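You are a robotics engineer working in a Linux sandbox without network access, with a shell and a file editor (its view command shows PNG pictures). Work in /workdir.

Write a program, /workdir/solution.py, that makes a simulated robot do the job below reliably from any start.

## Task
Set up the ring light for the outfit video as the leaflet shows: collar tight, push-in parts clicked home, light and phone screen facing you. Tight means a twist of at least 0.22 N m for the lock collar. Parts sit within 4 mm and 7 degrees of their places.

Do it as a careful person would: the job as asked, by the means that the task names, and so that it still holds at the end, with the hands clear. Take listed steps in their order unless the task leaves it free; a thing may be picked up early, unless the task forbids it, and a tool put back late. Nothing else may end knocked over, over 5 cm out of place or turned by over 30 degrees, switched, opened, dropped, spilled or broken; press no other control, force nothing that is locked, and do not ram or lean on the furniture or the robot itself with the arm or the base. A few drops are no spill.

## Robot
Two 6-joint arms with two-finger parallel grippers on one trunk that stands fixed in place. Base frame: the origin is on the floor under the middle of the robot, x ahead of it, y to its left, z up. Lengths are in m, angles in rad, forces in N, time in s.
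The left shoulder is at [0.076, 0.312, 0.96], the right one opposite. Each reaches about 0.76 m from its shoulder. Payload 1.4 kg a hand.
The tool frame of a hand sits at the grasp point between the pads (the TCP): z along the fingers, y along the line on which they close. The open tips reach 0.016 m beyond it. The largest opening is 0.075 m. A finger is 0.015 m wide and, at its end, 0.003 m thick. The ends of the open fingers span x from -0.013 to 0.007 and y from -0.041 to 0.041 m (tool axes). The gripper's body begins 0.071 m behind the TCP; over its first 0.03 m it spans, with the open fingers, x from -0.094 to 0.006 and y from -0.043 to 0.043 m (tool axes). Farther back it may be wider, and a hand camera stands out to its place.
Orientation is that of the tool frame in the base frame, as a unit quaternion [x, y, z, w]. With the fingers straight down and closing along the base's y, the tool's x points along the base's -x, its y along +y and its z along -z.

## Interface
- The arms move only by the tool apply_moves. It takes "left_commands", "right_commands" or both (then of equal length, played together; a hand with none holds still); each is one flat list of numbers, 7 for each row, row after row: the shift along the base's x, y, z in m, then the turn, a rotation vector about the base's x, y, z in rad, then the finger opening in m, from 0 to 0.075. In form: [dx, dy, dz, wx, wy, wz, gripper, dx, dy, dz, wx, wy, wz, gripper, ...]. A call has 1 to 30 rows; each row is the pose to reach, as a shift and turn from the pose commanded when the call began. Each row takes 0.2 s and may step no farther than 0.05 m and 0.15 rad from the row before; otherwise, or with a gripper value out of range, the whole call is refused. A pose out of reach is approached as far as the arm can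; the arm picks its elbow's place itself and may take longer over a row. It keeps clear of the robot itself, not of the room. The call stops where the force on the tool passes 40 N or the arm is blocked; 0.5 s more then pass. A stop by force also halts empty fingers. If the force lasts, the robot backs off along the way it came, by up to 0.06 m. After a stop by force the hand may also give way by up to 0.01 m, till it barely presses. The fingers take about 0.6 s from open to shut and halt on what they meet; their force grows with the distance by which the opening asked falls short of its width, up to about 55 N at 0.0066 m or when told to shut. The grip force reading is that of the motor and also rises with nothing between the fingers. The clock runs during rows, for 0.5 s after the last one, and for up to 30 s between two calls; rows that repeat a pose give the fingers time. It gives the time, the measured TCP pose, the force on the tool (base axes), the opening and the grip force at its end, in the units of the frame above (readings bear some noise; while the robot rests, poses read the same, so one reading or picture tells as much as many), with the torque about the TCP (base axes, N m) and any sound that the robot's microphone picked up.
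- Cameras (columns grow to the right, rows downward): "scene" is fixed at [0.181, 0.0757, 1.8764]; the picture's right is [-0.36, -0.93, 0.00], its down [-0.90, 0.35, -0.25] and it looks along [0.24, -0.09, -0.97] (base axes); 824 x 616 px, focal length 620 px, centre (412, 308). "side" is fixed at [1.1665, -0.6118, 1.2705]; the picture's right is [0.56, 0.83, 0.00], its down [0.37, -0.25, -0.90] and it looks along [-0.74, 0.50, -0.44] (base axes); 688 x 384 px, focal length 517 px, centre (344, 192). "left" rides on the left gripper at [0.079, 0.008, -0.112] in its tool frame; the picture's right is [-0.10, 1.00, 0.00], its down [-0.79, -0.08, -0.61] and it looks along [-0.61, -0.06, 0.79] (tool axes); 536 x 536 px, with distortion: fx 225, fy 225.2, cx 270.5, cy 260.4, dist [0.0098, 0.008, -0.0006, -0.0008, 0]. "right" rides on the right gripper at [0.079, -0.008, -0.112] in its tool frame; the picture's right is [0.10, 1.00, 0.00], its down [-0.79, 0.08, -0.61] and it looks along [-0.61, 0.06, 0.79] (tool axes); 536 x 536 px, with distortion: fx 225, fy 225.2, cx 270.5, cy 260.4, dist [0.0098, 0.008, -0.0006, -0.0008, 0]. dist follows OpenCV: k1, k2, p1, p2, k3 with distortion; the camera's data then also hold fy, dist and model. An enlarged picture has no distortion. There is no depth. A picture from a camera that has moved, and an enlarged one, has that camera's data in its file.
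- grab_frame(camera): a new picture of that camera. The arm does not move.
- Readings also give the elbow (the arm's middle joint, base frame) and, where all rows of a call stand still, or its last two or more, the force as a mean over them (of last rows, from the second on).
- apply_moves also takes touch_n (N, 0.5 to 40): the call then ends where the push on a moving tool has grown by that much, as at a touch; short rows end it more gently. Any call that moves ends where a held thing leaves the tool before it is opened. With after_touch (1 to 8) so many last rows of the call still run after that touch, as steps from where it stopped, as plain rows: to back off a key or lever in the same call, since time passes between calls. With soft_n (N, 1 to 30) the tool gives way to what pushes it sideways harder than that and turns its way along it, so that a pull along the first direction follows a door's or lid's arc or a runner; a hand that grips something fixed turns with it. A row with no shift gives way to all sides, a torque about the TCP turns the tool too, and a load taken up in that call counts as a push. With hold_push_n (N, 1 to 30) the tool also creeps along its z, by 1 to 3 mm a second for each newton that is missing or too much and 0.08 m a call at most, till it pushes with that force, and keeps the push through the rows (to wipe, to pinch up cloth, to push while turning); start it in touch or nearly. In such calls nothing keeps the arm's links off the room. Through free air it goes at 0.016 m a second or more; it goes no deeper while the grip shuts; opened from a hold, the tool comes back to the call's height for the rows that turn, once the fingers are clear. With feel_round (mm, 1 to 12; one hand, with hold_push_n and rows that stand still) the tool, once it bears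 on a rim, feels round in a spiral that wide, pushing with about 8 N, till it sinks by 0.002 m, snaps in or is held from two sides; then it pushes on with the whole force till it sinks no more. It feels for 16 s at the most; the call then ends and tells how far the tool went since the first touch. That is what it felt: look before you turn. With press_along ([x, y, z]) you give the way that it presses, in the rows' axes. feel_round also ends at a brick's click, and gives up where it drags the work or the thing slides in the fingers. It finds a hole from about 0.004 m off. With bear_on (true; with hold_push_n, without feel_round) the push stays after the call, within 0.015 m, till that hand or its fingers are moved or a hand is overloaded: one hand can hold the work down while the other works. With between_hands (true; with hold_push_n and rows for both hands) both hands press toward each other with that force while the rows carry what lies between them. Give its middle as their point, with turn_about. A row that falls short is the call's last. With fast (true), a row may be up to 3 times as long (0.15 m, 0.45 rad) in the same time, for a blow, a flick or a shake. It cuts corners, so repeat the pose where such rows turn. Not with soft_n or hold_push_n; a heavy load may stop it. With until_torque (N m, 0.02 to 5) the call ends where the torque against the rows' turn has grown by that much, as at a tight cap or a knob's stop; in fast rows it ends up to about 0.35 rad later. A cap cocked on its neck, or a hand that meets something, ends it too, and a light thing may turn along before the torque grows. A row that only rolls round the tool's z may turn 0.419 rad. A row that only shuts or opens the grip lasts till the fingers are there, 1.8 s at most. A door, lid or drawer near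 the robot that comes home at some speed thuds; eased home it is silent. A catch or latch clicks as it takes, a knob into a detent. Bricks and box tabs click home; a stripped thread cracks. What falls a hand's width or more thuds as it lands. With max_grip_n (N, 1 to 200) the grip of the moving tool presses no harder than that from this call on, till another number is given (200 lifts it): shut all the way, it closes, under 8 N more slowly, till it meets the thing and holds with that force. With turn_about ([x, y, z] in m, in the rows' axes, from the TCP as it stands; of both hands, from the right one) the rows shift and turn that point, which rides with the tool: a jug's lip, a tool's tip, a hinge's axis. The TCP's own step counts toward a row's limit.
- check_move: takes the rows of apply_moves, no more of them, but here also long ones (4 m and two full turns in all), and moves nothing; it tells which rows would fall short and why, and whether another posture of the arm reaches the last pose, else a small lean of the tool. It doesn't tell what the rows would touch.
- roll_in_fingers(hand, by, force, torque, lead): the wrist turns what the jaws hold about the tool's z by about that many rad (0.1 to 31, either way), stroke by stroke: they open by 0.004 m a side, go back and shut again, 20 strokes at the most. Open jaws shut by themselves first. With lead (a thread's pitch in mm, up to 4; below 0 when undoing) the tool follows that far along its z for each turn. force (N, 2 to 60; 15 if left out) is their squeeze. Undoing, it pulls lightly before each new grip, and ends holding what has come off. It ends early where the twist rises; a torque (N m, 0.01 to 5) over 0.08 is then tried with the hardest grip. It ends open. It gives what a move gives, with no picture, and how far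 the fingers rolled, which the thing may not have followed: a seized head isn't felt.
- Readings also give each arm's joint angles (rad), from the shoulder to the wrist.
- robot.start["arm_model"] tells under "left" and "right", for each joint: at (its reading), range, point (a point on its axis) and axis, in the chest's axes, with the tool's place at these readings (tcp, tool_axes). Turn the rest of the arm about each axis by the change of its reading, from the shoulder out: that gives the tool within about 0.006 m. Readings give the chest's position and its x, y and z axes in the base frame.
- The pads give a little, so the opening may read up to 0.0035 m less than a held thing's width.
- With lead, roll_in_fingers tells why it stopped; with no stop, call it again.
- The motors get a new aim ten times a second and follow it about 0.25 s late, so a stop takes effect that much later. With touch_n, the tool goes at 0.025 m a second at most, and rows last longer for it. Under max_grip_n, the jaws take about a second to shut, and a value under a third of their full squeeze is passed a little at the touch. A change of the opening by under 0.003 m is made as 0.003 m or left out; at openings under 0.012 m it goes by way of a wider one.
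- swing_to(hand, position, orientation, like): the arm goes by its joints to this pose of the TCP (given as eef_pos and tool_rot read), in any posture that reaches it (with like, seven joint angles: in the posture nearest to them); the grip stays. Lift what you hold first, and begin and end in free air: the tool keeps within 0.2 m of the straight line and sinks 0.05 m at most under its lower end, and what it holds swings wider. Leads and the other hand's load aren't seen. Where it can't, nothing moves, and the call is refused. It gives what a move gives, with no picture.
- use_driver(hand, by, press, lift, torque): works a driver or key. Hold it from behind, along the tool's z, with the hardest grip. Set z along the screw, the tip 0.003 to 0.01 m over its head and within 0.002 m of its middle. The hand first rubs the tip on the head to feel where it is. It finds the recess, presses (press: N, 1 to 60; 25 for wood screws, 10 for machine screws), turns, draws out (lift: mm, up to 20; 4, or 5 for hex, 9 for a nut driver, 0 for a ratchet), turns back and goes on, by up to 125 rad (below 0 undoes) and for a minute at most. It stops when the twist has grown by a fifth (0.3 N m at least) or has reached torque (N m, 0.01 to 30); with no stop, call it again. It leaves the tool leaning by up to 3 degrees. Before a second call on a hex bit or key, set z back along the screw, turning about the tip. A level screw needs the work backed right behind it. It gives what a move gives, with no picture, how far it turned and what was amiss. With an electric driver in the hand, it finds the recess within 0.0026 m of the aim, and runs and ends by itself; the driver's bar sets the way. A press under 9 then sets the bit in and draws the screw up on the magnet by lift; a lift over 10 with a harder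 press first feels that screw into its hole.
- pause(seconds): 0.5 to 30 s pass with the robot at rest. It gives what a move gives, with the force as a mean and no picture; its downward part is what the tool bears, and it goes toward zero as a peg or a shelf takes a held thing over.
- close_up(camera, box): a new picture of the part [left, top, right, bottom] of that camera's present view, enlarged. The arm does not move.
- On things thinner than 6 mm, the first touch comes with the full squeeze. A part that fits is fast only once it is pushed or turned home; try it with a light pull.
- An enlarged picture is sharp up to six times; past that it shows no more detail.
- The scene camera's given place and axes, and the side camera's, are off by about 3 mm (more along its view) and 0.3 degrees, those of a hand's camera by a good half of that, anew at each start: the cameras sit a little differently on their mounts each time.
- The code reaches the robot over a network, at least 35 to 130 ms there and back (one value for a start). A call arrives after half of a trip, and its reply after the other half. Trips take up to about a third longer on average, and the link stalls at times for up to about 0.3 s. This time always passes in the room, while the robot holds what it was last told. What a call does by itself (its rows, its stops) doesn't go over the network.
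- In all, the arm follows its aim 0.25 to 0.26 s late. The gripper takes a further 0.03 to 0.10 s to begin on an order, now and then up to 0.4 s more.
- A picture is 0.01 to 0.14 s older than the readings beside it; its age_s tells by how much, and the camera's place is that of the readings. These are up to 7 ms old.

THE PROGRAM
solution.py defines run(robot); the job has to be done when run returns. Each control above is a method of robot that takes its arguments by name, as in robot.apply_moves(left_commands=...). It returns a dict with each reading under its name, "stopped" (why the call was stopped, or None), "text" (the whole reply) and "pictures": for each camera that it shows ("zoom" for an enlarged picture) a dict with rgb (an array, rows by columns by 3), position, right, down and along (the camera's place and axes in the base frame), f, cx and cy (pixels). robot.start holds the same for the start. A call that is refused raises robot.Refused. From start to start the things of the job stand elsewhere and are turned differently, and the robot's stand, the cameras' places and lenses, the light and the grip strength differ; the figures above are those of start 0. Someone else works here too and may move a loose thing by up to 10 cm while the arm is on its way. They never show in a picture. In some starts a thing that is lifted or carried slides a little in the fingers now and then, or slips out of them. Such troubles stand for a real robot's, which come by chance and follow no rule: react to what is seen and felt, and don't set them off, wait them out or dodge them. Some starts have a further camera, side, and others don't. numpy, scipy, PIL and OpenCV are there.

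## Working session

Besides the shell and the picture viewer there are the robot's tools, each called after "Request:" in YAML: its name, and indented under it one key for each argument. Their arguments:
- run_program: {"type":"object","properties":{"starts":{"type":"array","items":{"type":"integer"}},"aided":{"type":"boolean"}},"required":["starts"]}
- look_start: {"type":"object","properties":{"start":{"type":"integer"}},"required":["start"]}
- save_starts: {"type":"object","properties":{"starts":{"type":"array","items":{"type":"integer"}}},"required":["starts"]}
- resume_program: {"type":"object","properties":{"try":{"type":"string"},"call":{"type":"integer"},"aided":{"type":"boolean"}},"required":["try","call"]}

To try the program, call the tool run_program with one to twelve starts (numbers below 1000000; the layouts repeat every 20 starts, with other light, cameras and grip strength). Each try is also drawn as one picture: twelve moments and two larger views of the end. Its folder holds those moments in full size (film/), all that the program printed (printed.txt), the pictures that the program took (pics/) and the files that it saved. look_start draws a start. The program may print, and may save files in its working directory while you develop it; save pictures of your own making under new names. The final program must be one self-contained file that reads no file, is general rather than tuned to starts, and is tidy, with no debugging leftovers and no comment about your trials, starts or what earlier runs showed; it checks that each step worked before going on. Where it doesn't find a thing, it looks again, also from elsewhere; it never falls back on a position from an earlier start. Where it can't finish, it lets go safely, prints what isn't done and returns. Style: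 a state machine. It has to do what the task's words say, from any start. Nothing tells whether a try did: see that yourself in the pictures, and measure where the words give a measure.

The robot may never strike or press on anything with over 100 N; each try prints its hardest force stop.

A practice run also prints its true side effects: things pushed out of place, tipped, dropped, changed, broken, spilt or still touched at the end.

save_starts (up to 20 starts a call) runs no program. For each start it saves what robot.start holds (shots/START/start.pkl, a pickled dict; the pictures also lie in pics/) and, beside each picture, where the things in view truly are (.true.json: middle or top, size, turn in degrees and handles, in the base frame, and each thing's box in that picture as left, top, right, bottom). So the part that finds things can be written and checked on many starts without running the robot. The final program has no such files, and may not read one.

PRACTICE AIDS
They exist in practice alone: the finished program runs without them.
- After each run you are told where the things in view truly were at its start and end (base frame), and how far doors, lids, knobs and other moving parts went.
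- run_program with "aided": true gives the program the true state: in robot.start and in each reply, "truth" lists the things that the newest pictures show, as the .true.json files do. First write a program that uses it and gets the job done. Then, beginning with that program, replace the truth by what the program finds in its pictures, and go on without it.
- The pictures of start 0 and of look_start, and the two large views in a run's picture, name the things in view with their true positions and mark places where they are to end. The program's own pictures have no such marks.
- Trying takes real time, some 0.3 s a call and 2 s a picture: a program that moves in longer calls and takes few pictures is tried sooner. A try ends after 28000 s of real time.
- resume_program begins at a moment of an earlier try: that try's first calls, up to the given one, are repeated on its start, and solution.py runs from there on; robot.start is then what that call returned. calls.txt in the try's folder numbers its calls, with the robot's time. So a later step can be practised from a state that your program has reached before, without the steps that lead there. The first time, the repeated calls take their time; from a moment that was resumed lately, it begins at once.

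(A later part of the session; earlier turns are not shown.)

```bash
cd /workdir/dev; cat m.py; python m.py 046_start91 0758_ring 0764_ring 0780_ring 0784_ring 0788_ring 0792_ring; cd ..; for p in "ring light" phone cradle microphone windshield knob battery remote; do echo "== $p"; for r in runs/039* runs/040* runs/046*; do awk -v p="$p" '/STATE/{on=($0 ~ "STATE insert "p" t")} on&&/HEIGHT/{gsub(/[\[\]]/,"");printf "(%.1f,%.1f,%.1f)",$3,$4,$5} on&&/heard: snap/{printf "S"} on&&/watcher/&&/travel/{printf "w"} END{printf " | "}' $r/log.txt; done; echo; done
```

```text
"""m.py RUN n1 n2_name ... : montage of fit overlays"""
import sys,glob,cv2,numpy as np
from mont import montage
run=glob.glob(f'/workdir/runs/{sys.argv[1]}*')[0];F=[]
for a in sys.argv[2:]:
    n,_,name=a.partition('_');F+=sorted(glob.glob(f'{run}/fit/{int(n):04d}_*{name}*'))
cols=2 if len(F)<=4 else 3 if len(F)<=9 else 4
montage([cv2.imread(f)[:,:,::-1] for f in F],'/workdir/v/a.jpg',cols,536 if cols<4 else 400)
== ring light
w(0.4,-4.6,-1.4) | w(1.6,-2.8,-0.0) | w(1.3,-4.4,-1.7) | w(0.7,-2.5,0.1) | w(2.1,-2.6,-1.7)S | (1.3,1.2,-0.5)S | w(0.3,-4.2,-0.8) | w(2.9,-1.9,-0.8) | w(1.2,-3.4,0.0)(1.2,2.5,-0.3) | w(1.9,1.1,-0.0) | w(1.2,1.5,0.4)S | (1.1,1.8,-0.7) |  | w(1.6,-2.9,0.6) | w(1.3,-3.6,1.3) | (1.1,-1.2,-0.6) | w(1.3,2.9,0.3) | (1.8,1.1,-2.1) | (1.5,0.5,-2.3) | w(1.9,1.9,-0.8) | (1.1,0.3,-0.8) | (1.4,-0.7,-0.9) | w(1.5,-2.6,-0.1) | w(1.6,-1.9,0.7) | (1.1,-6.0,-0.2)(1.0,-6.4,0.1)(-0.0,1.4,16.6)(0.3,0.8,15.8) | (0.6,-0.8,-0.9)S | (1.2,2.6,-0.3) | (1.4,1.0,1.2) | 
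== phone
w(0.6,-0.5,1.6) | (0.4,0.6,1.1) | w(-0.8,-0.6,1.2) | w(-1.2,0.7,0.4) | w(-1.4,-2.1,1.4) | w(-0.5,0.4,0.6) | (-0.2,0.9,2.0) | w(-0.9,0.3,1.1) | w(-0.7,1.0,1.5) | w(-2.7,-1.4,0.2) | (-0.0,0.8,2.6) | w(-0.2,-0.1,1.6) |  | w(-0.3,-1.6,2.5) | w(-1.0,-0.6,-0.2) | (-1.0,1.3,1.5) | w(-2.2,0.1,0.7) | w(0.1,0.9,1.5) | w(0.3,1.5,1.6) | (-0.0,0.2,2.6) | (-0.7,-0.2,1.1) | w(2.1,-10.1,27.7)w(-1.1,0.4,1.4) | w(-1.5,-2.0,2.0) | w(-3.4,-2.3,1.2) |  | w(-0.4,0.9,1.0) | w(-0.3,1.3,1.8) | w(0.4,0.8,1.6) | 
== cradle
(-0.1,-0.7,0.8) | (-0.3,-0.0,1.0)S | (-3.1,-0.5,1.4)S | (-0.9,-0.8,-0.1)S | S | (-0.7,-0.6,-1.1)S | (0.2,-1.0,1.0)S | (0.8,-0.8,0.5) | (0.6,-0.5,-0.5)S | (-1.9,-0.6,0.5)S | (-1.1,-0.6,1.9)S | (-0.2,-0.6,-1.1)S |  | (0.3,-0.6,0.7)S | (-0.6,-0.5,1.8)S | (-0.7,-0.5,1.8) | (0.1,-0.2,0.1) | (-0.2,-0.8,0.4)S | (-0.3,-0.2,0.8)S | (-0.1,-0.2,1.2) | (-3.5,-0.2,1.1)S | (-2.1,-0.2,2.2)S | (0.1,-0.9,0.7) | (-0.2,-0.5,0.4)S | (-2.2,0.2,1.1) | (-1.1,-0.4,0.6)S | (-0.6,-0.6,-0.5)S | (0.1,-0.9,0.5) | 
== microphone
S | w(0.7,0.2,0.3) | w(0.7,1.4,1.4) | S | w(0.6,0.6,1.1) | (0.4,-0.1,2.1)S | (-0.1,0.5,2.9)(0.4,1.2,4.1) | w(1.3,-0.8,1.1) | S | (0.6,-1.0,2.2)(0.5,-1.0,2.2) | (3.3,0.5,14.3)(-1.3,-0.8,2.2)S | w(0.8,0.1,1.4) |  | (1.8,0.3,0.9) | w(-0.7,1.6,1.2) | S | (0.1,0.0,1.8)S | S | w(0.6,1.2,2.5)S | (1.9,-0.2,1.9) | (0.4,-1.0,-0.5)S | w(0.7,2.0,1.5) | wS | (0.7,1.0,1.2)S | (8.5,2.1,1.8)w(3.0,0.8,1.2)(0.2,0.6,0.6)S | (0.3,0.9,1.3)S | w(2.1,-0.1,1.7) | (-0.4,0.2,2.1)S | 
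== windshield
(0.2,-0.3,2.2)S | (1.0,-2.6,2.3)S | w(0.4,0.6,2.6)S | (-1.0,-1.1,0.5)S | (0.5,-1.0,1.6)S | (-0.2,-0.8,0.9)S | w(1.6,-0.3,1.5)S | (0.4,-0.2,1.8) | (1.2,-0.9,2.4)S | (2.2,0.4,1.6) | S | (0.1,-0.1,3.4)S |  | (0.2,-1.2,2.3)S | w(-0.0,1.1,1.6)S | (-0.6,-0.7,2.1)S | (9.6,-2.4,14.4)w(-0.5,1.0,1.5)S | (0.1,0.4,1.3)S | w(0.3,0.6,3.0)(0.3,1.1,2.6) | (0.4,0.1,1.2) | (-0.2,1.2,1.7)S | (0.7,-0.7,3.5)S | w(0.8,0.9,0.9)S | w(2.7,0.9,1.8) | w(-0.1,0.3,1.0)S | w(0.3,1.2,1.2)S | (-0.4,-0.8,4.0)S | (0.2,1.1,1.1)S | 
== knob
(13.4,2.6,8.6)w(7.2,4.1,9.5)w(0.4,-0.5,1.2)S | (-0.2,-0.5,0.1)S | (-0.6,0.0,0.7)S | w(0.3,0.1,0.1) | (-0.1,0.6,0.3)S | (0.2,0.2,0.3)S | (-0.5,0.2,0.4)S | (0.1,0.7,0.0)S | (-0.2,0.1,0.1)S | w(-0.2,-0.4,0.8)S | w(0.1,0.6,-0.1)S | (-0.1,0.1,0.3)S |  | w(0.4,-0.5,0.8) | (-0.1,0.5,0.2)S | (0.4,-0.2,-0.6) | w(-0.3,0.1,0.2)S | (0.2,-0.8,-0.6) | w(0.0,0.3,-0.1) | (0.1,0.5,0.2) | S | (-0.4,-0.2,-0.6)S | (-1.4,-0.3,8.2)(-0.8,-0.3,4.6)w(0.1,3.7,6.4)(0.3,6.5,4.7)S | (-0.6,0.2,0.7)S | w(0.2,0.4,0.4)S | w(-0.1,-0.0,0.2)S | (-0.3,0.4,0.6)S | (0.0,-0.4,-0.4)S | 
== battery
(0.1,0.3,4.0)S | (0.1,0.8,5.2)S | (0.2,-0.4,4.7)(0.2,0.2,1.8) | (-0.6,-0.0,5.6)(-0.8,0.1,3.4) | (0.1,-0.3,4.8)S | (0.4,-0.2,4.8)S | (0.1,0.3,4.6)(0.1,0.1,1.9) | (0.1,0.7,5.1)(0.1,0.6,3.0) | (-0.9,-0.4,6.1)S | (-1.0,-0.6,6.6)S | (0.2,0.9,4.8)S | (0.1,-0.1,4.6)S | (-1.1,-0.2,5.5)(-1.0,-0.3,1.3) | (-0.9,-0.5,6.3)S | (0.2,0.2,4.2)S | (-0.9,-0.4,6.3)S | (0.2,-0.4,5.1)S | (-0.0,-0.1,4.4)S | (-1.0,-0.1,6.5)S | (0.3,0.1,4.9)S | (0.1,1.0,4.7)(0.1,1.3,3.3) | (0.3,0.6,5.1)(0.3,0.4,2.9) | (0.2,-0.3,5.3)S | (-1.4,-0.2,5.8)S | (0.1,-0.1,4.6)S | (0.1,-0.4,4.8)S | (0.2,-0.7,5.7)S | (0.1,0.3,5.5)S | 
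== remote
(-1.4,-0.2,-0.4) | (-0.2,-0.7,-1.1) | (0.3,-0.1,-2.2) | (-0.1,-0.4,-0.3) | (1.8,0.6,-0.7) | (-0.8,-0.2,0.5) | (-0.6,-0.8,1.4) | (-0.2,-0.2,-1.7) | w(-1.7,-0.8,-0.2) | (-0.2,-0.2,-2.6) | (0.3,0.1,-2.2) | (-0.0,-0.8,-2.4) |  | (1.7,-0.1,-0.8) | (-0.0,-0.0,-0.8) | (-0.3,-0.2,-1.2) | (-0.1,-0.0,-1.4) | w(-0.6,0.3,-0.6) | (0.0,-0.0,-1.5) | (0.2,-0.5,-2.2) | (1.2,0.7,-1.9) | (0.4,-0.5,-2.4) | (-0.2,-0.3,-1.6) | (-0.3,-0.1,-1.1) | w(0.7,0.3,-0.8) | w(-1.0,-0.8,-0.5) | (0.8,-0.6,-1.7) | (1.1,1.0,-1.2) | 
```

View /workdir/v/a.jpg

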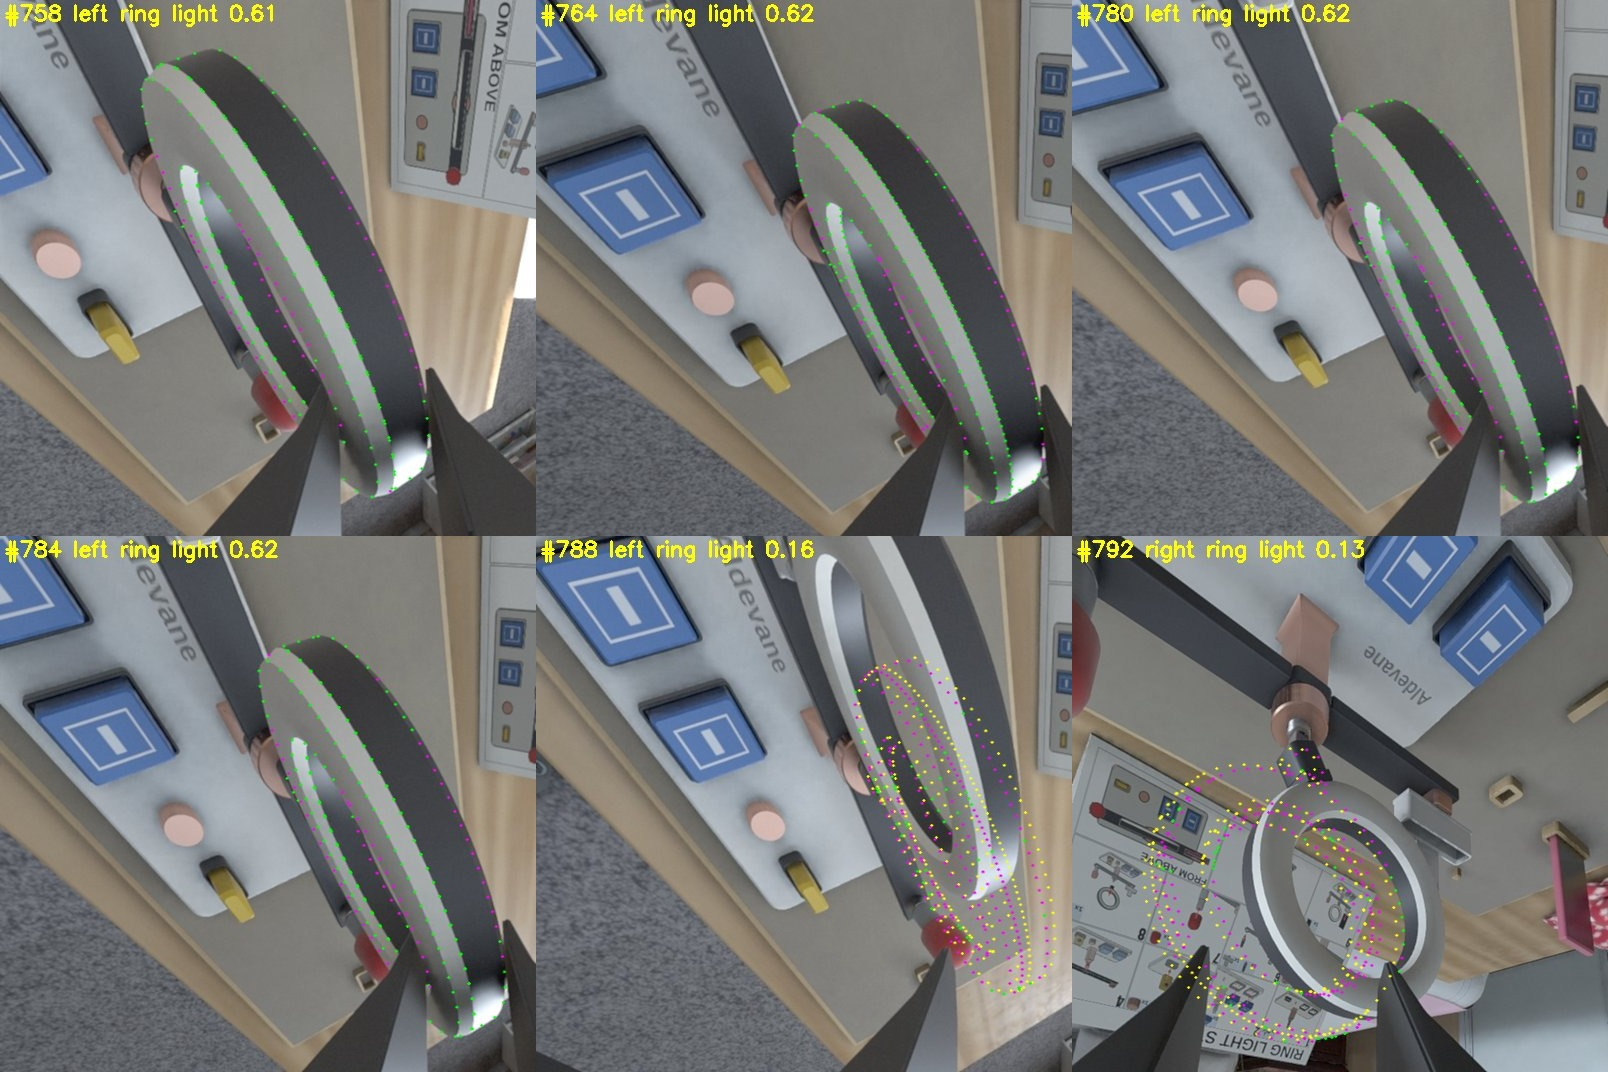

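```bash
cd /workdir; seg(){ awk -F'[# ]' -v a=$2 -v b=$3 '$2>=a && $2<=b' runs/046_start$1/log.txt | grep -v "settle \[" | cut -c1-170 | grep -v "guises\|settle settle"; }; echo 88; seg 88 640 700; echo 80; seg 80 636 660
```

```text
88
#640   move left 4 push insert at [ 462.   -5. 1009.] short [1.2 1.9 4.5] 0.8deg F [-3.  4.  7.] w32.1 push [-0. -0. -7.]
#642   left base ok  q0.70 s1 n318 moved [0.4 0.3 2.2] 0.2deg cpu0.1
#642   left ring light ok  q0.70 s0 n468 moved [ 0.1  0.  -0. ] 0.1deg cpu0.1
#642 HEIGHT [ 1.39 -0.73 -0.86  2.11  3.08  8.34]
#644   move left 6 push insert at [ 461.   -6. 1006.] short [1.7 0.3 8.3] 1.7deg F [-3.  2. 11.] w32.1 push [ -0.  -0. -14.]
#645   move left 2 push insert at [ 461.   -6. 1006.] short [2.6 1.8 7.7] 1.5deg F [ 2. -3. 14.] w32.1 push [ -0.  -0. -14.]
#649   move left 8 line let_go at [ 433.    6. 1055.] short [-0.1  0.   1.8] 0.3deg F [ 1. -1. -0.] w50.0
#649 STATE inspect ring light t 1079.0 wall 1851
#650   left base ok  q0.74 s1 n309 moved [-0.1 -0.1  1.6] 0.1deg cpu0.1
#650   left ring light ok  q0.73 s0 n503 moved [-0.3  0.8  0.8] 0.3deg cpu0.1
#650 SEATED ring light True False [ -0.71  46.39 109.88] tilt 0.8
#650 STATE press ring light t 1079.0 wall 1852
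#650 PLAN ring light 3/6:l36>36 w 0.029256937206060884 cpu0.0
#651   move left 3 travel grip at [ 433.    6. 1054.] short [-0.1 -0.   0.8] 0.5deg F [-4.  6. -4.] w47.1
#652   left ring light ok  q0.71 s0 n501 moved [-0.5  0.2 -0.6] 0.1deg cpu0.1
#653   move left 5 line grip at [ 448.   -2. 1031.] short [ 1.5  0.1 -2.8] 0.6deg F [ 0. -0.  1.] w47.1
#654   left ring light ok  q0.69 s0 n490 moved [0.2 0.1 0.4] 0.1deg cpu0.1
#655   move left 6 line grip at [ 465.   -3. 1011.] short [-1.  -0.6 -1.1] 0.4deg F [-1.  0.  2.] w47.1
#658   move left 4 push press at [ 463.   -4. 1008.] short [1.5 2.1 3.1] 0.7deg F [0. 0. 7.] w32.1 push [-0. -0. -7.]
#659   move left 4 push press at [ 462.   -3. 1006.] short [2.6 0.4 5.1] 1.0deg F [-2.  2.  9.] w32.1 push [ -0.  -0. -14.]
#660 SAYS ['heard: snap']
#660   move left 9 push press at [ 462.   -4. 1004.] short [3.9 3.  7.3] 0.8deg F [ 1. -1. 20.] w32.1 push [ -0.  -0. -15.] {'hold_push_n': 20.0, 'press_along': [0, 0, -1
#664   move left 8 line let_go at [ 433.    6. 1053.] short [-0.9  1.7  1.7] 0.2deg F [ 1. -0.  0.] w50.0
#664 PRESSED True
#664 STATE inspect ring light t 1097.0 wall 1889
#665   left base ok  q0.74 s1 n303 moved [ 0.1 -0.3  1.7] 0.1deg cpu0.1
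#665   left ring light ok  q0.72 s0 n502 moved [-0.3 -1.3  0.6] 0.7deg cpu0.3
#665 SEATED ring light True True [  0.72  46.35 109.18] tilt 0.6
#665 STATE tick_off ring light t 1097.0 wall 1890
#665 STATE choose phone t 1097.0 wall 1890
#666 STATE fetch phone t 1097.0 wall 1892
#666 PLAN phone 0/1:l20>20 w 0.008 cpu0.0
#668   move left 33 travel grip at [464. 358. 905.] short [4.  0.1 0.5] 0.9deg F [-7. -4. -0.] w36.0
#669   left phone ok  q0.55 s3 n591 moved [0.2 1.6 3.6] 1.1deg cpu0.4
#670   move left 4 line grip at [467. 355. 873.] short [-1.1 -3.2  0.9] 0.3deg F [2. 1. 1.] w36.0
#671   left phone ok  q0.52 s1 n578 moved [1.8 1.5 0.6] 0.6deg cpu0.4
#672   move left 5 line grip at [466. 343. 854.] short [ 0.1 -0.  -0.9] 0.4deg F [2. 0. 1.] w36.0
#674   move left 6 line take at [467. 343. 886.] short [-0.9  0.7  3.5] 0.1deg F [ 0. -0. -3.] w8.0
#675   left phone ok  q0.63 s7 n314 moved [ -3.5  -2.7 -13.5] 2.2deg cpu0.3
#675 STATE insert phone t 1113.0 wall 1913
#675 SETBACK the left arm cannot reach there in ['insert', 'insert', 'line_up', 'travel', 'route']
#675 STATE recover phone t 1113.0 wall 1913
#676   move left 8 line get_clear at [467. 342. 940.] short [ 0.5  0.8 -2.7] 0.3deg F [ 0. -0. -3.] w8.0
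#677   left phone ok  q0.60 s1 n312 moved [ 0.4 -2.  -8.2] 1.7deg cpu0.2
#678 STATE survey phone t 1117.0 wall 1921
#679   move left 16 travel park at [ 102.  452. 1089.] short [-3.3 -0.3 -4.8] 1.0deg F [1. 2. 2.] w8.0
#680 STATE choose phone t 1120.9 wall 1928
#680 STATE carry_on phone t 1120.9 wall 1928
#680 PLAN phone none w  cpu0.0
#680 PLAN phone none w  cpu0.0
#680 SETBACK no grip reaches the phone in ['carry_on', 'put_away', 'leg']
#680 STATE recover phone t 1120.9 wall 1928
#681   left phone ok  q0.48 s12 n405 moved [  1.7 -14.3  17.7] 0.6deg cpu0.3
#682 STATE survey phone t 1122.6 wall 1932
#683 STATE choose phone t 1122.6 wall 1932
#683 STATE carry_on phone t 1122.6 wall 1932
#683 PLAN phone none w  cpu0.0
#683 PLAN phone none w  cpu0.0
#683 SETBACK no grip reaches the phone in ['carry_on', 'put_away', 'leg']
#683 STATE recover phone t 1122.6 wall 1933
#684   left phone ok  q0.47 s1 n425 moved [ 2.5 -4.9  2.9] 2.7deg cpu0.3
#685 STATE survey phone t 1124.4 wall 1936
#686 STATE choose phone t 1124.4 wall 1937
#686 STATE carry_on phone t 1124.4 wall 1937
#686 PLAN phone 0/1:l26>18 w 0.008 cpu0.0
#686 STATE insert phone t 1124.4 wall 1937
#687   move left 27 travel line_up at [ 448.  132. 1000.] short [0.7 0.7 2.8] 1.3deg F [-8.  2. -5.] w8.0
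#688   left cradle ok  q0.64 s1 n218 moved [ 1.4 -0.9 -0.1] 0.9deg cpu0.2
#688   left phone ok  q0.56 s4 n423 moved [ 5.4 -5.1 16.7] 8.3deg cpu0.5
#689   move left 7 line line_up at [460. 129. 978.] short [ 3.4 -1.6  0.4] 1.2deg F [-5.  0. -3.] w8.0
#693   left cradle ok  q0.65 s1 n194 moved [1.2 0.1 0.3] 0.7deg cpu0.2
#693   left phone ok  q0.55 s1 n417 moved [ 1.2  5.1 -1.7] 3.5deg cpu0.4
#693 DOUBT 8.978877588800302
#694   move right 22 travel watcher at [335.  98. 942.] short [ 1.  -0.6  1. ] 0.7deg F [ 0. -0.  1.] w74.8
#695   right cradle BAD q0.30 s3 n386 moved [-1.9  1.8 -4.3] 0.8deg cpu0.2
#695   right phone ok  q0.71 s7 n614 moved [ -1.5   0.9 -13.7] 4.0deg cpu0.2
#696   move left 8 line line_up at [460. 125. 977.] short [ 8.5 -0.5  5.8] 2.5deg F [ 6. -0.  0.] w8.0
#697   left cradle ok  q0.65 s3 n263 moved [1.8 0.1 1.6] 1.4deg cpu0.2
#697   left phone ok  q0.56 s10 n440 moved [ 0.2 -0.7  6.5] 2.1deg cpu0.4
#698   right cradle ok  q0.47 s0 n229 moved [0.7 0.8 1.1] 0.3deg cpu0.2
#698   right phone ok  q0.67 s1 n611 moved [-0.3 -0.3 -0.7] 0.5deg cpu0.2
#699   move right 23 travel park at [ 228. -468. 1118.] short [-1.   1.1 -3.3] 1.3deg F [ 3. -0.  2.] w74.8
80
#636   right microphone ok  q0.56 s4 n180 moved [-6.2 -5.6 -3. ] 4.6deg cpu0.1
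#636   right windshield ok  q0.65 s6 n206 moved [-1.1  0.3 -0.5] 16.5deg cpu0.1
#637   move right 14 line line_up at [ 470. -267.  922.] short [-2.2  0.7 -3.6] 0.3deg F [ 0. -0.  3.] w33.9
#639   right microphone ok  q0.60 s6 n217 moved [-0.  -4.8  1.6] 0.6deg cpu0.2
#639   right windshield ok  q0.63 s0 n290 moved [-0.2 -0.   0. ] 0.5deg cpu0.3
#639 DOUBT 1.0728464228032806
#641   move left 32 travel watcher at [ 465. -125. 1007.] short [3.4 0.8 2.7] 0.8deg F [-4.  4. -0.] w45.0
#642   left microphone ok  q0.65 s7 n292 moved [-13.   -8.   -0.8] 3.3deg cpu0.1
#642   left windshield ok  q0.74 s12 n114 moved [-2.6 -4.1  2.1] 1.3deg cpu0.0
#643   move right 7 line line_up at [ 456. -263.  912.] short [-0.4 -2.6  0.4] 0.7deg F [ 2.  2. -2.] w33.9
#644   right microphone ok  q0.74 s3 n229 moved [2.7 8.2 0.4] 1.7deg cpu0.2
#644   right windshield ok  q0.72 s18 n241 moved [ 2.6  4.  -2. ] 1.7deg cpu0.2
#645   left microphone ok  q0.69 s2 n232 moved [-2.4 -4.6  0.8] 2.3deg cpu0.1
#645   left windshield ok  q0.77 s8 n139 moved [-2.7 -3.3  0.4] 1.6deg cpu0.0
#647   move left 33 travel park at [ 194.  464. 1107.] short [-4.1 -0.6 -1.7] 0.9deg F [1. 0. 1.] w45.0
#648 SETBACK the right arm cannot reach there in ['insert', 'insert', 'line', 'straight']
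#648 STATE recover windshield t 1013.6 wall 1748
#650   move right 8 line get_clear at [ 454. -269.  963.] short [1.5 2.3 2.1] 0.3deg F [-1. -1. -3.] w33.9
#651   right windshield ok  q0.73 s0 n323 moved [-0.7  0.2 -0.6] 1.3deg cpu0.2
#651 STATE survey windshield t 1017.4 wall 1755
#652   move right 15 travel park at [ 241. -466. 1119.] short [-2.2 -1.7 -0.5] 0.5deg F [ 0.  2. -5.] w33.9
#654   scene ring light ok  q0.70 s0 n497 moved [-0.2 -0.1  0.6] 0.1deg cpu0.1
#655   scene phone ok  q0.58 s0 n679 moved [ 0.   0.  -0.2] 0.1deg cpu0.4
#655 STATE choose windshield t 1021.4 wall 1766
#655 STATE carry_on windshield t 1021.4 wall 1766
#655 PLAN windshield 0/5:r30>88 w 0.0339 cpu0.0
#655 STATE insert windshield t 1021.4 wall 1766
#656   move right 23 travel line_up at [ 458. -265.  941.] short [-0.5 -0.3 -0.4] 0.6deg F [2. 0. 1.] w33.9
#657   right microphone ok  q0.72 s1 n255 moved [0.2 1.6 0.9] 0.7deg cpu0.1
#657   right windshield ok  q0.72 s0 n199 moved [ 0.2 -0.2  0.2] 0.4deg cpu0.1
#658   move right 6 line line_up at [ 456. -263.  922.] short [ 1.3  1.2 -1. ] 0.2deg F [-0. -1.  2.] w33.9
```

```bash
cd /workdir; seg(){ awk -F'[# ]' -v a=$2 -v b=$3 '$2>=a && $2<=b' runs/046_start$1/log.txt | grep -v "settle \[" | cut -c1-150 | grep -v "guises\|settle settle\|scene \|base ok"; }; echo 89; seg 89 335 505; cat src/f_plan.py | sed -n 1,206p
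```

```text
89
#335   move right 8 line let_go at [ 390. -199.  842.] short [0.3 0.5 1.6] 0.2deg F [ 0.  1. -2.] w49.0
#335 STATE inspect remote t 448.2 wall 894
#336   right remote ok  q0.72 s0 n154 moved [-1.1 -0.3  0.1] 0.4deg cpu0.0
#336 SEATED remote True False [ 98.62 -37.25  14.47] tilt 0.4
#336 STATE tick_off remote t 448.2 wall 895
#336 STATE choose knob t 448.2 wall 895
#337 STATE fetch knob t 448.2 wall 897
#338   move right 8 travel visit at [ 510. -339.  816.] short [ 1.2 -2.2 -1.7] 0.3deg F [ 5. -1. -1.] w49.0
#339   right knob ok  q0.73 s0 n196 moved [ 0. -0. -0.] 0.9deg cpu0.1
#339 PLAN knob 1/5:r15>15 w 0.026000000000000002 cpu4.3
#340   move right 11 travel grip at [ 467. -355.  805.] short [-0.6  0.8  2.4] 0.3deg F [-3. -0.  0.] w44.0
#341   right knob ok  q0.71 s0 n183 moved [-0.1 -0.1 -0.5] 0.2deg cpu0.0
#342   move right 4 line grip at [ 472. -352.  777.] short [ 0.5  0.9 -1.1] 0.1deg F [-2.  1.  2.] w44.0
#343   right knob ok  q0.70 s0 n178 moved [-0.   0.4 -0.2] 0.1deg cpu0.0
#344   move right 5 line grip at [ 477. -345.  755.] short [ 0.4 -0.6 -0.7] 0.1deg F [-2.  0.  2.] w44.0
#346   move right 6 line take at [ 478. -345.  788.] short [-1.1  0.   1.7] 0.2deg F [ 2. -1. -2.] w24.8
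#347   right knob ok  q0.66 s0 n151 moved [-1.1  0.8  0.3] 0.5deg cpu0.2
#347 STATE insert knob t 466.7 wall 925
#348   move right 17 travel line_up at [ 389. -146.  814.] short [-0.   0.7 -1.3] 0.3deg F [ 0. -0.  1.] w24.8
#349   right knob ok  q0.64 s0 n91 moved [ 0.   0.1 -0. ] 0.2deg cpu0.1
#350   move right 6 line line_up at [ 389. -145.  792.] short [-0.4 -0.2 -0.4] 0.3deg F [-0. -0.  1.] w24.8
#351   right knob ok  q0.72 s0 n159 moved [-0.  -0.1  0. ] 0.8deg cpu0.0
#351 DOUBT 1.0661668931068504
#352   move right 4 line line_up at [ 388. -146.  786.] short [0.8 0.6 0.3] 0.5deg F [-0.  1.  1.] w24.8
#353   right knob ok  q0.65 s0 n157 moved [-0.  0. -0.] 0.8deg cpu0.1
#356   move right 8 line insert at [ 391. -143.  782.] short [ -1.8  -1.2 -10.8] 0.5deg F [-1. -1. 10.] w24.8
#358   move right 4 push insert at [ 394. -141.  778.] short [-3.8 -2.7 -7. ] 1.0deg F [-0.  0. 13.] w24.8 push [-0. -0. -7.]
#360   right knob BAD q0.27 s3 n80 moved [-1.8 -1.  -1.8] 2.2deg cpu0.1
#361   right knob ok  q0.66 s4 n137 moved [-1.9 -1.2  1.3] 29.6deg cpu0.3
#361 HEIGHT [  -1.35   -0.26    8.22 -246.99  425.12   28.97]
#363   move right 6 push insert at [ 391. -143.  772.] short [ 3.  -0.1 -3.3] 0.6deg F [-3. -2. 21.] w24.5 push [ -0.  -0. -14.]
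#364   move right 4 push insert at [ 389. -144.  770.] short [ 4.7  1.6 -1.6] 1.0deg F [-2.  2. 26.] w24.5 push [ -0.  -0. -20.]
#365   move right 4 push insert at [ 387. -145.  766.] short [7.  2.4 2.1] 1.7deg F [-3.  0. 28.] w24.5 push [ -0.  -0. -26.]
#366   move right 3 push insert at [ 386. -145.  766.] short [7.4 2.7 2.2] 1.6deg F [-0.  2. 28.] w24.5 push [ -0.  -0. -30.]
#368   right knob ok  q0.58 s0 n71 moved [0.4 0.2 0.2] 0.6deg cpu0.1
#368 HEIGHT [  -0.78   -0.28    4.57 -242.75  417.62   28.25]
#371   move right 8 line let_go at [ 381. -147.  828.] short [-2.2 -2.6 -1.4] 0.8deg F [ 1.  0. -1.] w42.5
#371 STATE inspect knob t 496.2 wall 984
#372   right knob ok  q0.43 s1 n86 moved [-1.7 -1.1 -3.1] 3.8deg cpu0.1
#372 SEATED knob True False [ 43.89 -38.98  19.46] tilt 27.7
#372 SETBACK the knob is not in its seat in ['inspect']
#372 STATE recover knob t 496.2 wall 986
#375   move right 8 line get_clear at [ 363. -157.  876.] short [2.9 1.3 2.9] 0.8deg F [-0.  1. -2.] w60.5
#375 STATE survey knob t 501.5 wall 990
#376   move right 16 travel park at [ 249. -471. 1119.] short [ 0.4  2.  -1.4] 0.9deg F [ 0. -0. -1.] w60.5
#385 STATE choose knob t 505.4 wall 1009
#386 STATE fetch knob t 505.4 wall 1011
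#386 PLAN knob 2/5:l8>32 w 0.026000000000000002 cpu3.3
#388   move left 39 travel grip at [ 392. -131.  824.] short [-1.5 -1.4  1.4] 0.6deg F [-4.  9.  0.] w43.5
#389   left knob BAD q0.41 s8 n202 moved [3.6 2.9 6.3] 7.2deg cpu0.1
#389 SETBACK the knob is not where it was in ['fetch', 'take', 'grip']
#389 STATE recover knob t 521.7 wall 1026
#391   move left 8 line get_clear at [ 388. -123.  873.] short [-0.2 -1.8  5.5] 0.9deg F [ 0. -0. -2.] w61.5
#392 STATE survey knob t 527.0 wall 1031
#394   move left 38 travel park at [ 247.  459. 1123.] short [ 1.1  0.4 -8.2] 1.0deg F [1. 0. 2.] w61.5
#403 STATE choose knob t 535.9 wall 1053
#404 STATE fetch knob t 535.9 wall 1054
#404 PLAN knob 4/6:l23>47 w 0.026000000000000002 cpu4.2
#405   move left 26 travel grip at [ 368. -128.  818.] short [ 0.9 -1.2  3. ] 0.7deg F [-2.  2. -0.] w43.5
#406   left knob BAD q0.24 s1 n163 moved [-1.5 -2.7 -2.4] 1.0deg cpu0.2
#406 SETBACK the knob is not where it was in ['fetch', 'take', 'grip']
#406 STATE recover knob t 550.0 wall 1068
#408   move left 8 line get_clear at [ 355. -119.  867.] short [-2.1  1.4  2.7] 0.1deg F [ 3. -3.  0.] w61.5
#409 STATE survey knob t 555.0 wall 1072
#410   move left 24 travel park at [ 249.  458. 1120.] short [-0.9  0.9 -5.1] 0.8deg F [ 1. -0.  0.] w61.5
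#419 STATE choose knob t 560.6 wall 1089
#420 STATE fetch knob t 560.6 wall 1090
#420 PLAN knob 4/8:r27>53 w 0.026000000000000002 cpu3.2
#421   move right 22 travel grip at [ 393. -174.  819.] short [-0.  -1.   0.1] 0.9deg F [ 1. -0.  2.] w43.5
#422   right knob BAD q0.20 s0 n121 moved [ 0.8 -2.  -0.9] 0.5deg cpu0.2
#422 SETBACK the knob is not where it was in ['fetch', 'take', 'grip']
#422 STATE recover knob t 572.4 wall 1101
#425   move right 8 line get_clear at [ 395. -197.  865.] short [-1.  -0.7  1.1] 0.4deg F [-1. -0. -2.] w61.5
#425 STATE survey knob t 577.7 wall 1105
#426   move right 22 travel park at [ 250. -470. 1119.] short [-0.3  0.5 -1.3] 0.9deg F [ 1.  0. -2.] w61.5
#435 STATE choose knob t 582.8 wall 1122
#436 STATE fetch knob t 582.8 wall 1123
#436 PLAN knob 6/9:l20>44 w 0.026000000000000002 cpu4.4
#438   move left 42 travel grip at [ 374. -120.  819.] short [ 3.6 -4.6  3.9] 1.0deg F [-1.  2.  1.] w43.5
#439   left knob ok  q0.50 s5 n186 moved [-1.9 -5.1 -3.7] 13.5deg cpu0.2
#440   move left 5 line grip at [ 382. -137.  792.] short [-1.6  2.5 -1.9] 0.3deg F [0. 0. 2.] w43.5
#441   left knob ok  q0.49 s4 n194 moved [2.7 5.7 3.5] 9.1deg cpu0.1
#442   move left 7 line grip at [ 387. -138.  772.] short [-0.8  0.5 -0.7] 0.5deg F [-1.  0.  2.] w43.5
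#444   move left 6 line take at [ 388. -136.  809.] short [ 0.3 -0.7  3.8] 0.2deg F [-0.  1. -1.] w24.8
#445   left knob ok  q0.48 s3 n171 moved [-3.7 -1.9  2.8] 6.9deg cpu0.1
#445 STATE insert knob t 608.2 wall 1152
#446   move left 17 travel line_up at [ 385. -145.  819.] short [ 1.8  1.9 -4.7] 0.6deg F [-0.  8.  2.] w24.8
#447   left knob ok  q0.45 s0 n100 moved [-0.5 -0.2  0.1] 2.3deg cpu0.1
#448   move left 6 line line_up at [ 387. -142.  796.] short [-3.2 -1.8 -1.3] 0.2deg F [-0.  4.  2.] w24.8
#452   left knob ok  q0.55 s4 n162 moved [ 0.  -1.9 -3.8] 10.5deg cpu0.1
#452 DOUBT 1.2798123152586982
#454   move right 36 travel watcher at [ 415. -256.  865.] short [ 1.1 -0.6  0.8] 0.3deg F [-1. -0.  1.] w61.5
#455   right knob BAD q0.35 s10 n53 moved [-5.1  2.9 10.7] 9.7deg cpu0.1
#456   move left 15 line line_up at [ 382. -145.  789.] short [ 0.9 -0.8  2.4] 0.2deg F [ 0. -4. -1.] w24.8
#457   left knob ok  q0.56 s0 n163 moved [-0.  -0.1  0.1] 0.5deg cpu0.1
#458   right knob BAD q0.29 s7 n126 moved [7.6 3.6 6.3] 1.5deg cpu0.1
#460   move right 36 travel park at [ 246. -465. 1121.] short [ 2.5 -3.9 -4.1] 0.4deg F [ 0. -0.  2.] w61.5
#464   move left 7 line insert at [ 383. -146.  785.] short [-0.9 -0.3 -8.5] 1.1deg F [-1.  6.  2.] w24.8
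#467   move left 4 push insert at [ 383. -144.  784.] short [-0.6 -2.1 -8. ] 0.9deg F [-0.  4.  1.] w24.8 push [-0. -0. -7.]
#469   left knob ok  q0.56 s0 n85 moved [ 0.1  0.1 -0.3] 0.2deg cpu0.0
#469 HEIGHT [  0.13   3.74   6.44  20.77 -25.     0.26]
#472   move left 6 push insert at [ 383. -143.  782.] short [-0.2 -0.2 -5.2] 0.1deg F [ 1. -5. -1.] w24.8 push [ -0.  -0. -14.]
#474   left knob ok  q0.52 s0 n86 moved [ 0.3  0.2 -0.4] 0.7deg cpu0.0
#474 HEIGHT [  0.31   6.54   4.74  30.03 -42.11  -0.33]
#478   move left 8 line let_go at [ 383. -142.  782.] short [-45.9 -16.1  24.6] 0.3deg F [ 1. -4.  0.] w42.8
#478 STATE inspect knob t 656.7 wall 1229
#479   left knob ok  q0.46 s10 n94 moved [10.4  5.2  4. ] 8.5deg cpu0.0
#479 SEATED knob True False [ 30.95 -26.36  24.33] tilt 6.0
#479 SETBACK the knob is not in its seat in ['inspect']
#479 STATE recover knob t 656.7 wall 1230
#482   move left 8 line get_clear at [ 382. -141.  780.] short [-45.9 -16.4  25.5] 0.1deg F [-0. -2. -1.] w60.7
#483 STATE survey knob t 661.7 wall 1234
#485   move left 38 travel park at [ 248.  456. 1115.] short [ 0.2  0.6 -1.1] 0.6deg F [2. 1. 3.] w60.7
#494 STATE choose knob t 670.6 wall 1250
#495 STATE fetch knob t 670.6 wall 1252
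#495 PLAN knob 2/3:l21>20 w 0.026000000000000002 cpu3.4
#496   move left 25 travel grip at [400. -99. 823.] short [ 2.6 -1.4  1.2] 0.9deg F [-3.  4.  0.] w43.7
#497   left knob ok  q0.71 s6 n151 moved [-5.2 -3.3 -8.2] 1.5deg cpu0.0
#498   move left 5 line grip at [ 405. -115.  793.] short [-3.1 -1.4  0.1] 0.3deg F [-2.  2.  1.] w43.7
#499   left knob ok  q0.64 s1 n158 moved [-0.1 -1.4 -2.4] 1.3deg cpu0.1
#500   move left 5 line grip at [ 405. -125.  773.] short [ 0.8  0.9 -1.2] 0.4deg F [-3.  4.  1.] w43.7
#501   move left 2 settle grip at [ 407. -124.  774.] short [-1.2  0.1 -1.1] 0.4deg F [ 0.  0. -0.] w43.7
#502   move left 2 settle grip at [ 406. -125.  774.] short [ 0.2  0.2 -0. ] 0.2deg F [-1.  2.  0.] w43.7
#504   move left 6 line take at [ 405. -124.  801.] short [ 0.8 -1.2  7.3] 0.4deg F [-0.  1. -2.] w24.5
#505   left knob ok  q0.77 s0 n143 moved [ 0.4 -0.5 -1.5] 0.9deg cpu0.1
#505 STATE insert knob t 692.0 wall 1273
# ---------------------------------------------------------------------------------------------------------------------
# Choosing grips

STAND_OFF = .055
LIFT = .035
RELAY_COST = 6.
AWKWARD = 8.
GRAZE = -.003
SKEWS = np.radians([0, -16, 16, -32, 32])
NO_POINTS = np.zeros((0, 3))


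def backed(tool, distance):
    return tool @ shift(-distance * UP)


def jaw_room(width):
    return min(width + (.018 if width > .01 else .028), OPEN)


def resting(world, shape, T):
    """The poses T, raised or lowered onto the floor, or for the crossbar onto its two low rests."""
    points = apply(T, shape.cloud)
    local = apply(inv(world.board.pose()), points)[..., None, :2] / MM
    on_rest = (abs(local - np.array(RESTS)[:, :2]) < REST_SIZE[:2]).all(-1).any(-1) & (shape is CROSSBAR.shape)
    return raised(T, (world.floor(points, 0) + REST_SIZE[2] * MM * on_rest - points[..., 2]).max(-1))


def free_places(world, thing, ups, yaws, count, keep_out=NO_POINTS):
    """For each way of lying, a few roomy poses on the board within easy reach, with their costs."""
    board, half, cell = world.board.pose(), BOARD.shape.high[:2], .004
    points = apply(inv(board), np.r_[world.obstacles(without=[thing]), keep_out])
    lowest, overhang = (.007, .045) if thing.kind is CROSSBAR else (.003, -.012)
    points = points[(points[:, 2] > lowest) & (points[:, 2] < .15) & (abs(points[:, :2]) < half + .08).all(1), :2]

    def cells(xy):
        return tuple(np.moveaxis(((xy + half + .08) / cell).astype(int), -1, 0))

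    free = np.ones(np.add(cells(half + .08), 1), 'u1')
    free[cells(points)] = 0
    room = cv2.distanceTransform(free, cv2.DIST_L2, 5) * cell
    spots = np.stack(np.meshgrid(np.arange(-.42, .421, .01), np.arange(-.14, .141, .01), 0), -1).reshape(-1, 3)
    placed = apply(board, spots)
    reach = np.min([norm(placed[:, :2] - arm.shoulder[:2]) for arm in world.arms], 0)
    remoteness = 15 * (abs(reach - .4) - .03).clip(0) + norm(placed - thing.middle())
    poses, costs = [], []
    for up, yaw in itertools.product(ups, yaws):
        T = turn(2, yaw) @ upright(up) @ shift(-thing.shape.middle)
        outline = np.unique((apply(T, thing.shape.cloud)[:, :2] / .008).round(), axis=0) * .008
        inside = np.flatnonzero((np.maximum(-spots[:, :2] - outline.min(0), spots[:, :2] + outline.max(0)) < half + overhang).all(1))
        gaps = room[cells(spots[inside, None, :2] + outline)].min(1)
        prices = np.where(gaps > .011, remoteness[inside] + .05 / gaps.clip(.001, .05) - 1, np.inf)
        for _ in range(count):
            if np.isfinite(prices).any():
                spot = spots[inside[prices.argmin()]]
                poses.append(resting(world, thing.shape, board @ shift(spot) @ T))
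                costs.append(prices.min())
                prices[norm(spots[inside] - spot) < .07] = np.inf
    return np.reshape(poses, (-1, 4, 4)), np.array(costs)


def makeshift_grips(thing, arms):
    """Grips within reach that sit higher on the thing, or are skewed about the vertical so that the pads' edges take it."""
    T, (grips, widths, costs, _) = thing.pose(), thing.kind.grips
    tools, cloud = T @ grips, apply(T, thing.shape.cloud)
    pads = shift(tools[:, :3, 3] + .008 * tools[:, :3, 2])
    for skew, lift in list(itertools.product(SKEWS, (0, .004)))[1:]:
        turned = raised(pads @ turn(2, skew) @ inv(pads) @ tools, lift)
        reached = np.any([np.isfinite(strain(arm.solve(turned))) for arm in arms], 0)
        for k in np.flatnonzero(reached & (abs(tools[:, 2, 1]) < .3) & (tools[:, 2, 2] < -.3)):
            x, y, z = apply(inv(turned[k]), cloud).T
            between = y[(z < .015) & (x < .005) & (x > z - .023)]
            if len(between) > 6 and widths[k] - .001 < np.ptp(between) < OPEN - .01:
                tool = turned[k] @ shift([0, (between.min() + between.max()) / 2, 0])
                if hand_hulls(jaw_room(np.ptp(between))).gap(tool, cloud, .005) > .0035:
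                    yield inv(T) @ tool, np.ptp(between), costs[k] + 2 + 12 * abs(skew) + 300 * lift, True, skew


@dataclass
class Leg:
    """One pick and place: the arm, its tool's pose in the thing's frame, and which goal or stopover the thing goes to."""
    arm: Arm
    grip: np.ndarray
    width: float
    skew: float = 0.
    goal: int = 0
    stopover: np.ndarray = None


class Planner:
    """Finds the cheapest chain of grips that takes a thing to one of the goal poses; clearances are checked lazily."""

    def __init__(self, world, thing, goals, rise=LIFT, goal_costs=0., seating=False, tilt_cost=1.5, makeshift=False, without=None):
        self.world, self.thing, self.tilt_cost, self.goals, self.chain = world, thing, tilt_cost, len(goals), []
        if not len(goals):
            raise Setback(f'there is no room for the {thing.name}')
        held = isinstance(thing.parent, Arm)
        self.arms = [thing.parent] if held else world.arms
        offers = [(inv(thing.local), thing.parent.width, 0., False, 0.)] if held else self.offers(makeshift)
        self.grips, self.widths, self.grip_costs, rough, self.skews = map(np.array, zip(*offers))
        self.cloud = world.obstacles(without=[thing, without])
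        self.poses, self.rises = [thing.pose(), *goals], [LIFT] + [rise] * len(goals)
        self.costs = np.array([self.reach(T, height) for T, height in zip(self.poses, self.rises)])
        self.costs[1:] += np.reshape(goal_costs, (-1, 1)) + np.tile(np.where(rough & seating, np.inf, 0), len(self.arms))
        self.checked = set()
        if held:
            self.costs[0], self.checked = 0, {(0, 0)}

    def offers(self, makeshift):
        """The grips to choose from, each with its width, cost, roughness and skew."""
        thing = self.thing
        nearer = min(self.arms, key=lambda arm: norm(arm.shoulder - thing.middle()))
        thing.spin_toward(UP if abs(thing.pose()[2, 2]) < .97 else thing.middle() - nearer.shoulder)
        found = [(*offer, 0.) for offer in zip(*thing.kind.grips)]
        return found + list(makeshift_grips(thing, self.arms)) if makeshift else found

    def reach(self, T, rise):
        """Cost of each arm's grips on the thing at T, by reach and height over the floor."""
        tools = T @ self.grips
        costs = np.full((len(self.arms), len(tools)), np.inf, 'f4')
        useful = np.flatnonzero(tools[:, 2, 2] < .25)
        lowest = (tools[useful, 2, :3] @ hand_hulls(self.widths.min()).corners.T).min(1) + tools[useful, 2, 3]
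        useful = useful[lowest > self.world.floor(T[:3, 3]) + GRAZE - BOARD_HEIGHT * (T is self.poses[0])]
        for row, arm in zip(costs, self.arms):
            cost = strain(arm.solve(tools[useful]))
            k = useful[np.isfinite(cost)]
            nearby = np.maximum(strain(arm.solve(backed(tools[k], STAND_OFF))), strain(arm.solve(raised(tools[k], rise))))
            row[k] = cost[np.isfinite(cost)] + .3 * nearby + self.grip_costs[k] / 2 + self.tilt_cost * (1 + tools[k, 2, 2])
            row[k] += self.world.snag_costs(tools[k])
        return costs.ravel()

    def check(self, place, choice):
        """Add the cost of poor clearance to a grip at a place."""
        if (place, choice) in self.checked:
            return
        self.checked.add((place, choice))
        arm, k = self.arms[choice // len(self.grips)], choice % len(self.grips)
        tool, rise = self.poses[place] @ self.grips[k], self.rises[place]
        gap = self.world.gap([(hand_hulls(self.widths[k] + slack), tool) for slack in (0, .008)], self.cloud, .012)
        for T in (tool, backed(tool, STAND_OFF / 2), backed(tool, STAND_OFF), raised(tool, rise / 2), raised(tool, rise)):
            if gap < GRAZE:
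                break
            pieces = arm.body(arm.true_links(arm.solve(T)), jaw_room(self.widths[k]))
            gap = min(gap, self.world.floor_gap(pieces) + .005, *(hulls.gap(at, self.cloud, .012) for hulls, at in pieces))
        self.costs[place, choice] += np.interp(gap, (GRAZE, .001, .002, .004, .007, .012), (30, 9, 4, 1.5, .5, 0), left=np.inf)

    def add_stopovers(self, poses, costs):
        self.poses += list(poses)
        self.rises += [LIFT] * len(poses)
        self.costs = np.concatenate([self.costs] + [[self.reach(T, LIFT) + cost / 2] for T, cost in zip(poses, costs)])

    def cheapest(self, relays):
        """The cheapest chain by present costs, as (from, grip, to) legs."""
        goals, stops = self.costs[1:1 + self.goals], self.costs[1 + self.goals:]
        onward, offers = [goals.min(0)], [None]
        for _ in range(relays):
            offers.append((stops + onward[-1]).min(1, keepdims=True) + RELAY_COST)
            onward.append(np.minimum(onward[0], (stops + offers[-1]).min(0)))
        chain, place = [], 0
        for depth in range(relays, -1, -1):
            choice = (self.costs[place] + onward[depth]).argmin()
            if not np.isfinite(self.costs[place, choice] + onward[depth][choice]):
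                return []
            if onward[depth][choice] == onward[0][choice]:
                return chain + [(place, choice, 1 + goals[:, choice].argmin())]
            chain.append((place, choice, 1 + self.goals + (stops[:, choice] + offers[depth][:, 0]).argmin()))
            place = chain[-1][2]

    def price(self, chain):
        return sum(self.costs[a, k] + self.costs[b, k] + RELAY_COST for a, k, b in chain) - RELAY_COST if chain else np.inf

    def search(self, relays, rounds):
        best = []
        for n in range(rounds):
            chain = self.cheapest(relays)
            if self.price(best) <= self.price(chain) + .1 + .004 * n:
                break
            for a, choice, b in chain:
                self.check(a, choice)
                self.check(b, choice)
            best = min(best, chain, key=self.price)
        return best

    def solve(self, stopovers=None):
        """Find the best chain and return its price; stopovers gives the poses where the thing may be set down on its way."""
        self.chain = self.search(0, 1500)
        if stopovers and self.price(self.chain) > RELAY_COST + 6:
            poses, costs = stopovers()
            if len(poses):
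                for choice in np.flatnonzero(np.isfinite(self.costs[0])):
                    self.check(0, choice)
                self.add_stopovers(poses, costs)
                self.chain = min(self.chain, self.search(2, 400), key=self.price) or self.search(4, 600)
        return self.price(self.chain)

    def awkward(self):
        """Whether the chain's first pick is a poor one."""
        return not self.chain or self.costs[self.chain[0][:2]] > AWKWARD

    def leg(self):
        """The first leg of the best chain."""
        if not self.chain and not np.isfinite(self.solve()):
            raise Setback(f'no grip reaches the {self.thing.name}')
        _, choice, place = self.chain[0]
        arm, k = self.arms[choice // len(self.grips)], choice % len(self.grips)
        return Leg(arm, self.grips[k], self.widths[k], self.skews[k], place - 1, self.poses[place] if len(self.chain) > 1 else None)
```

```bash
cd /workdir/dev; python m.py 046_start88 0671_phone 0675_phone 0677_phone 0681_phone 0684_phone 0688_phone 0693_phone 0695_phone 0697_phone; cp ../v/a.jpg ../v/b.jpg; python m.py 046_start89 0351_knob 0353_knob 0353_base 0360_knob 0361_knob 0368_knob 0372_knob 0389_knob 0406_knob 0439_knob 0445_knob 0452_knob 0455_knob 0457_knob 0469_knob 0479_knob
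```

```text
(no output)
```

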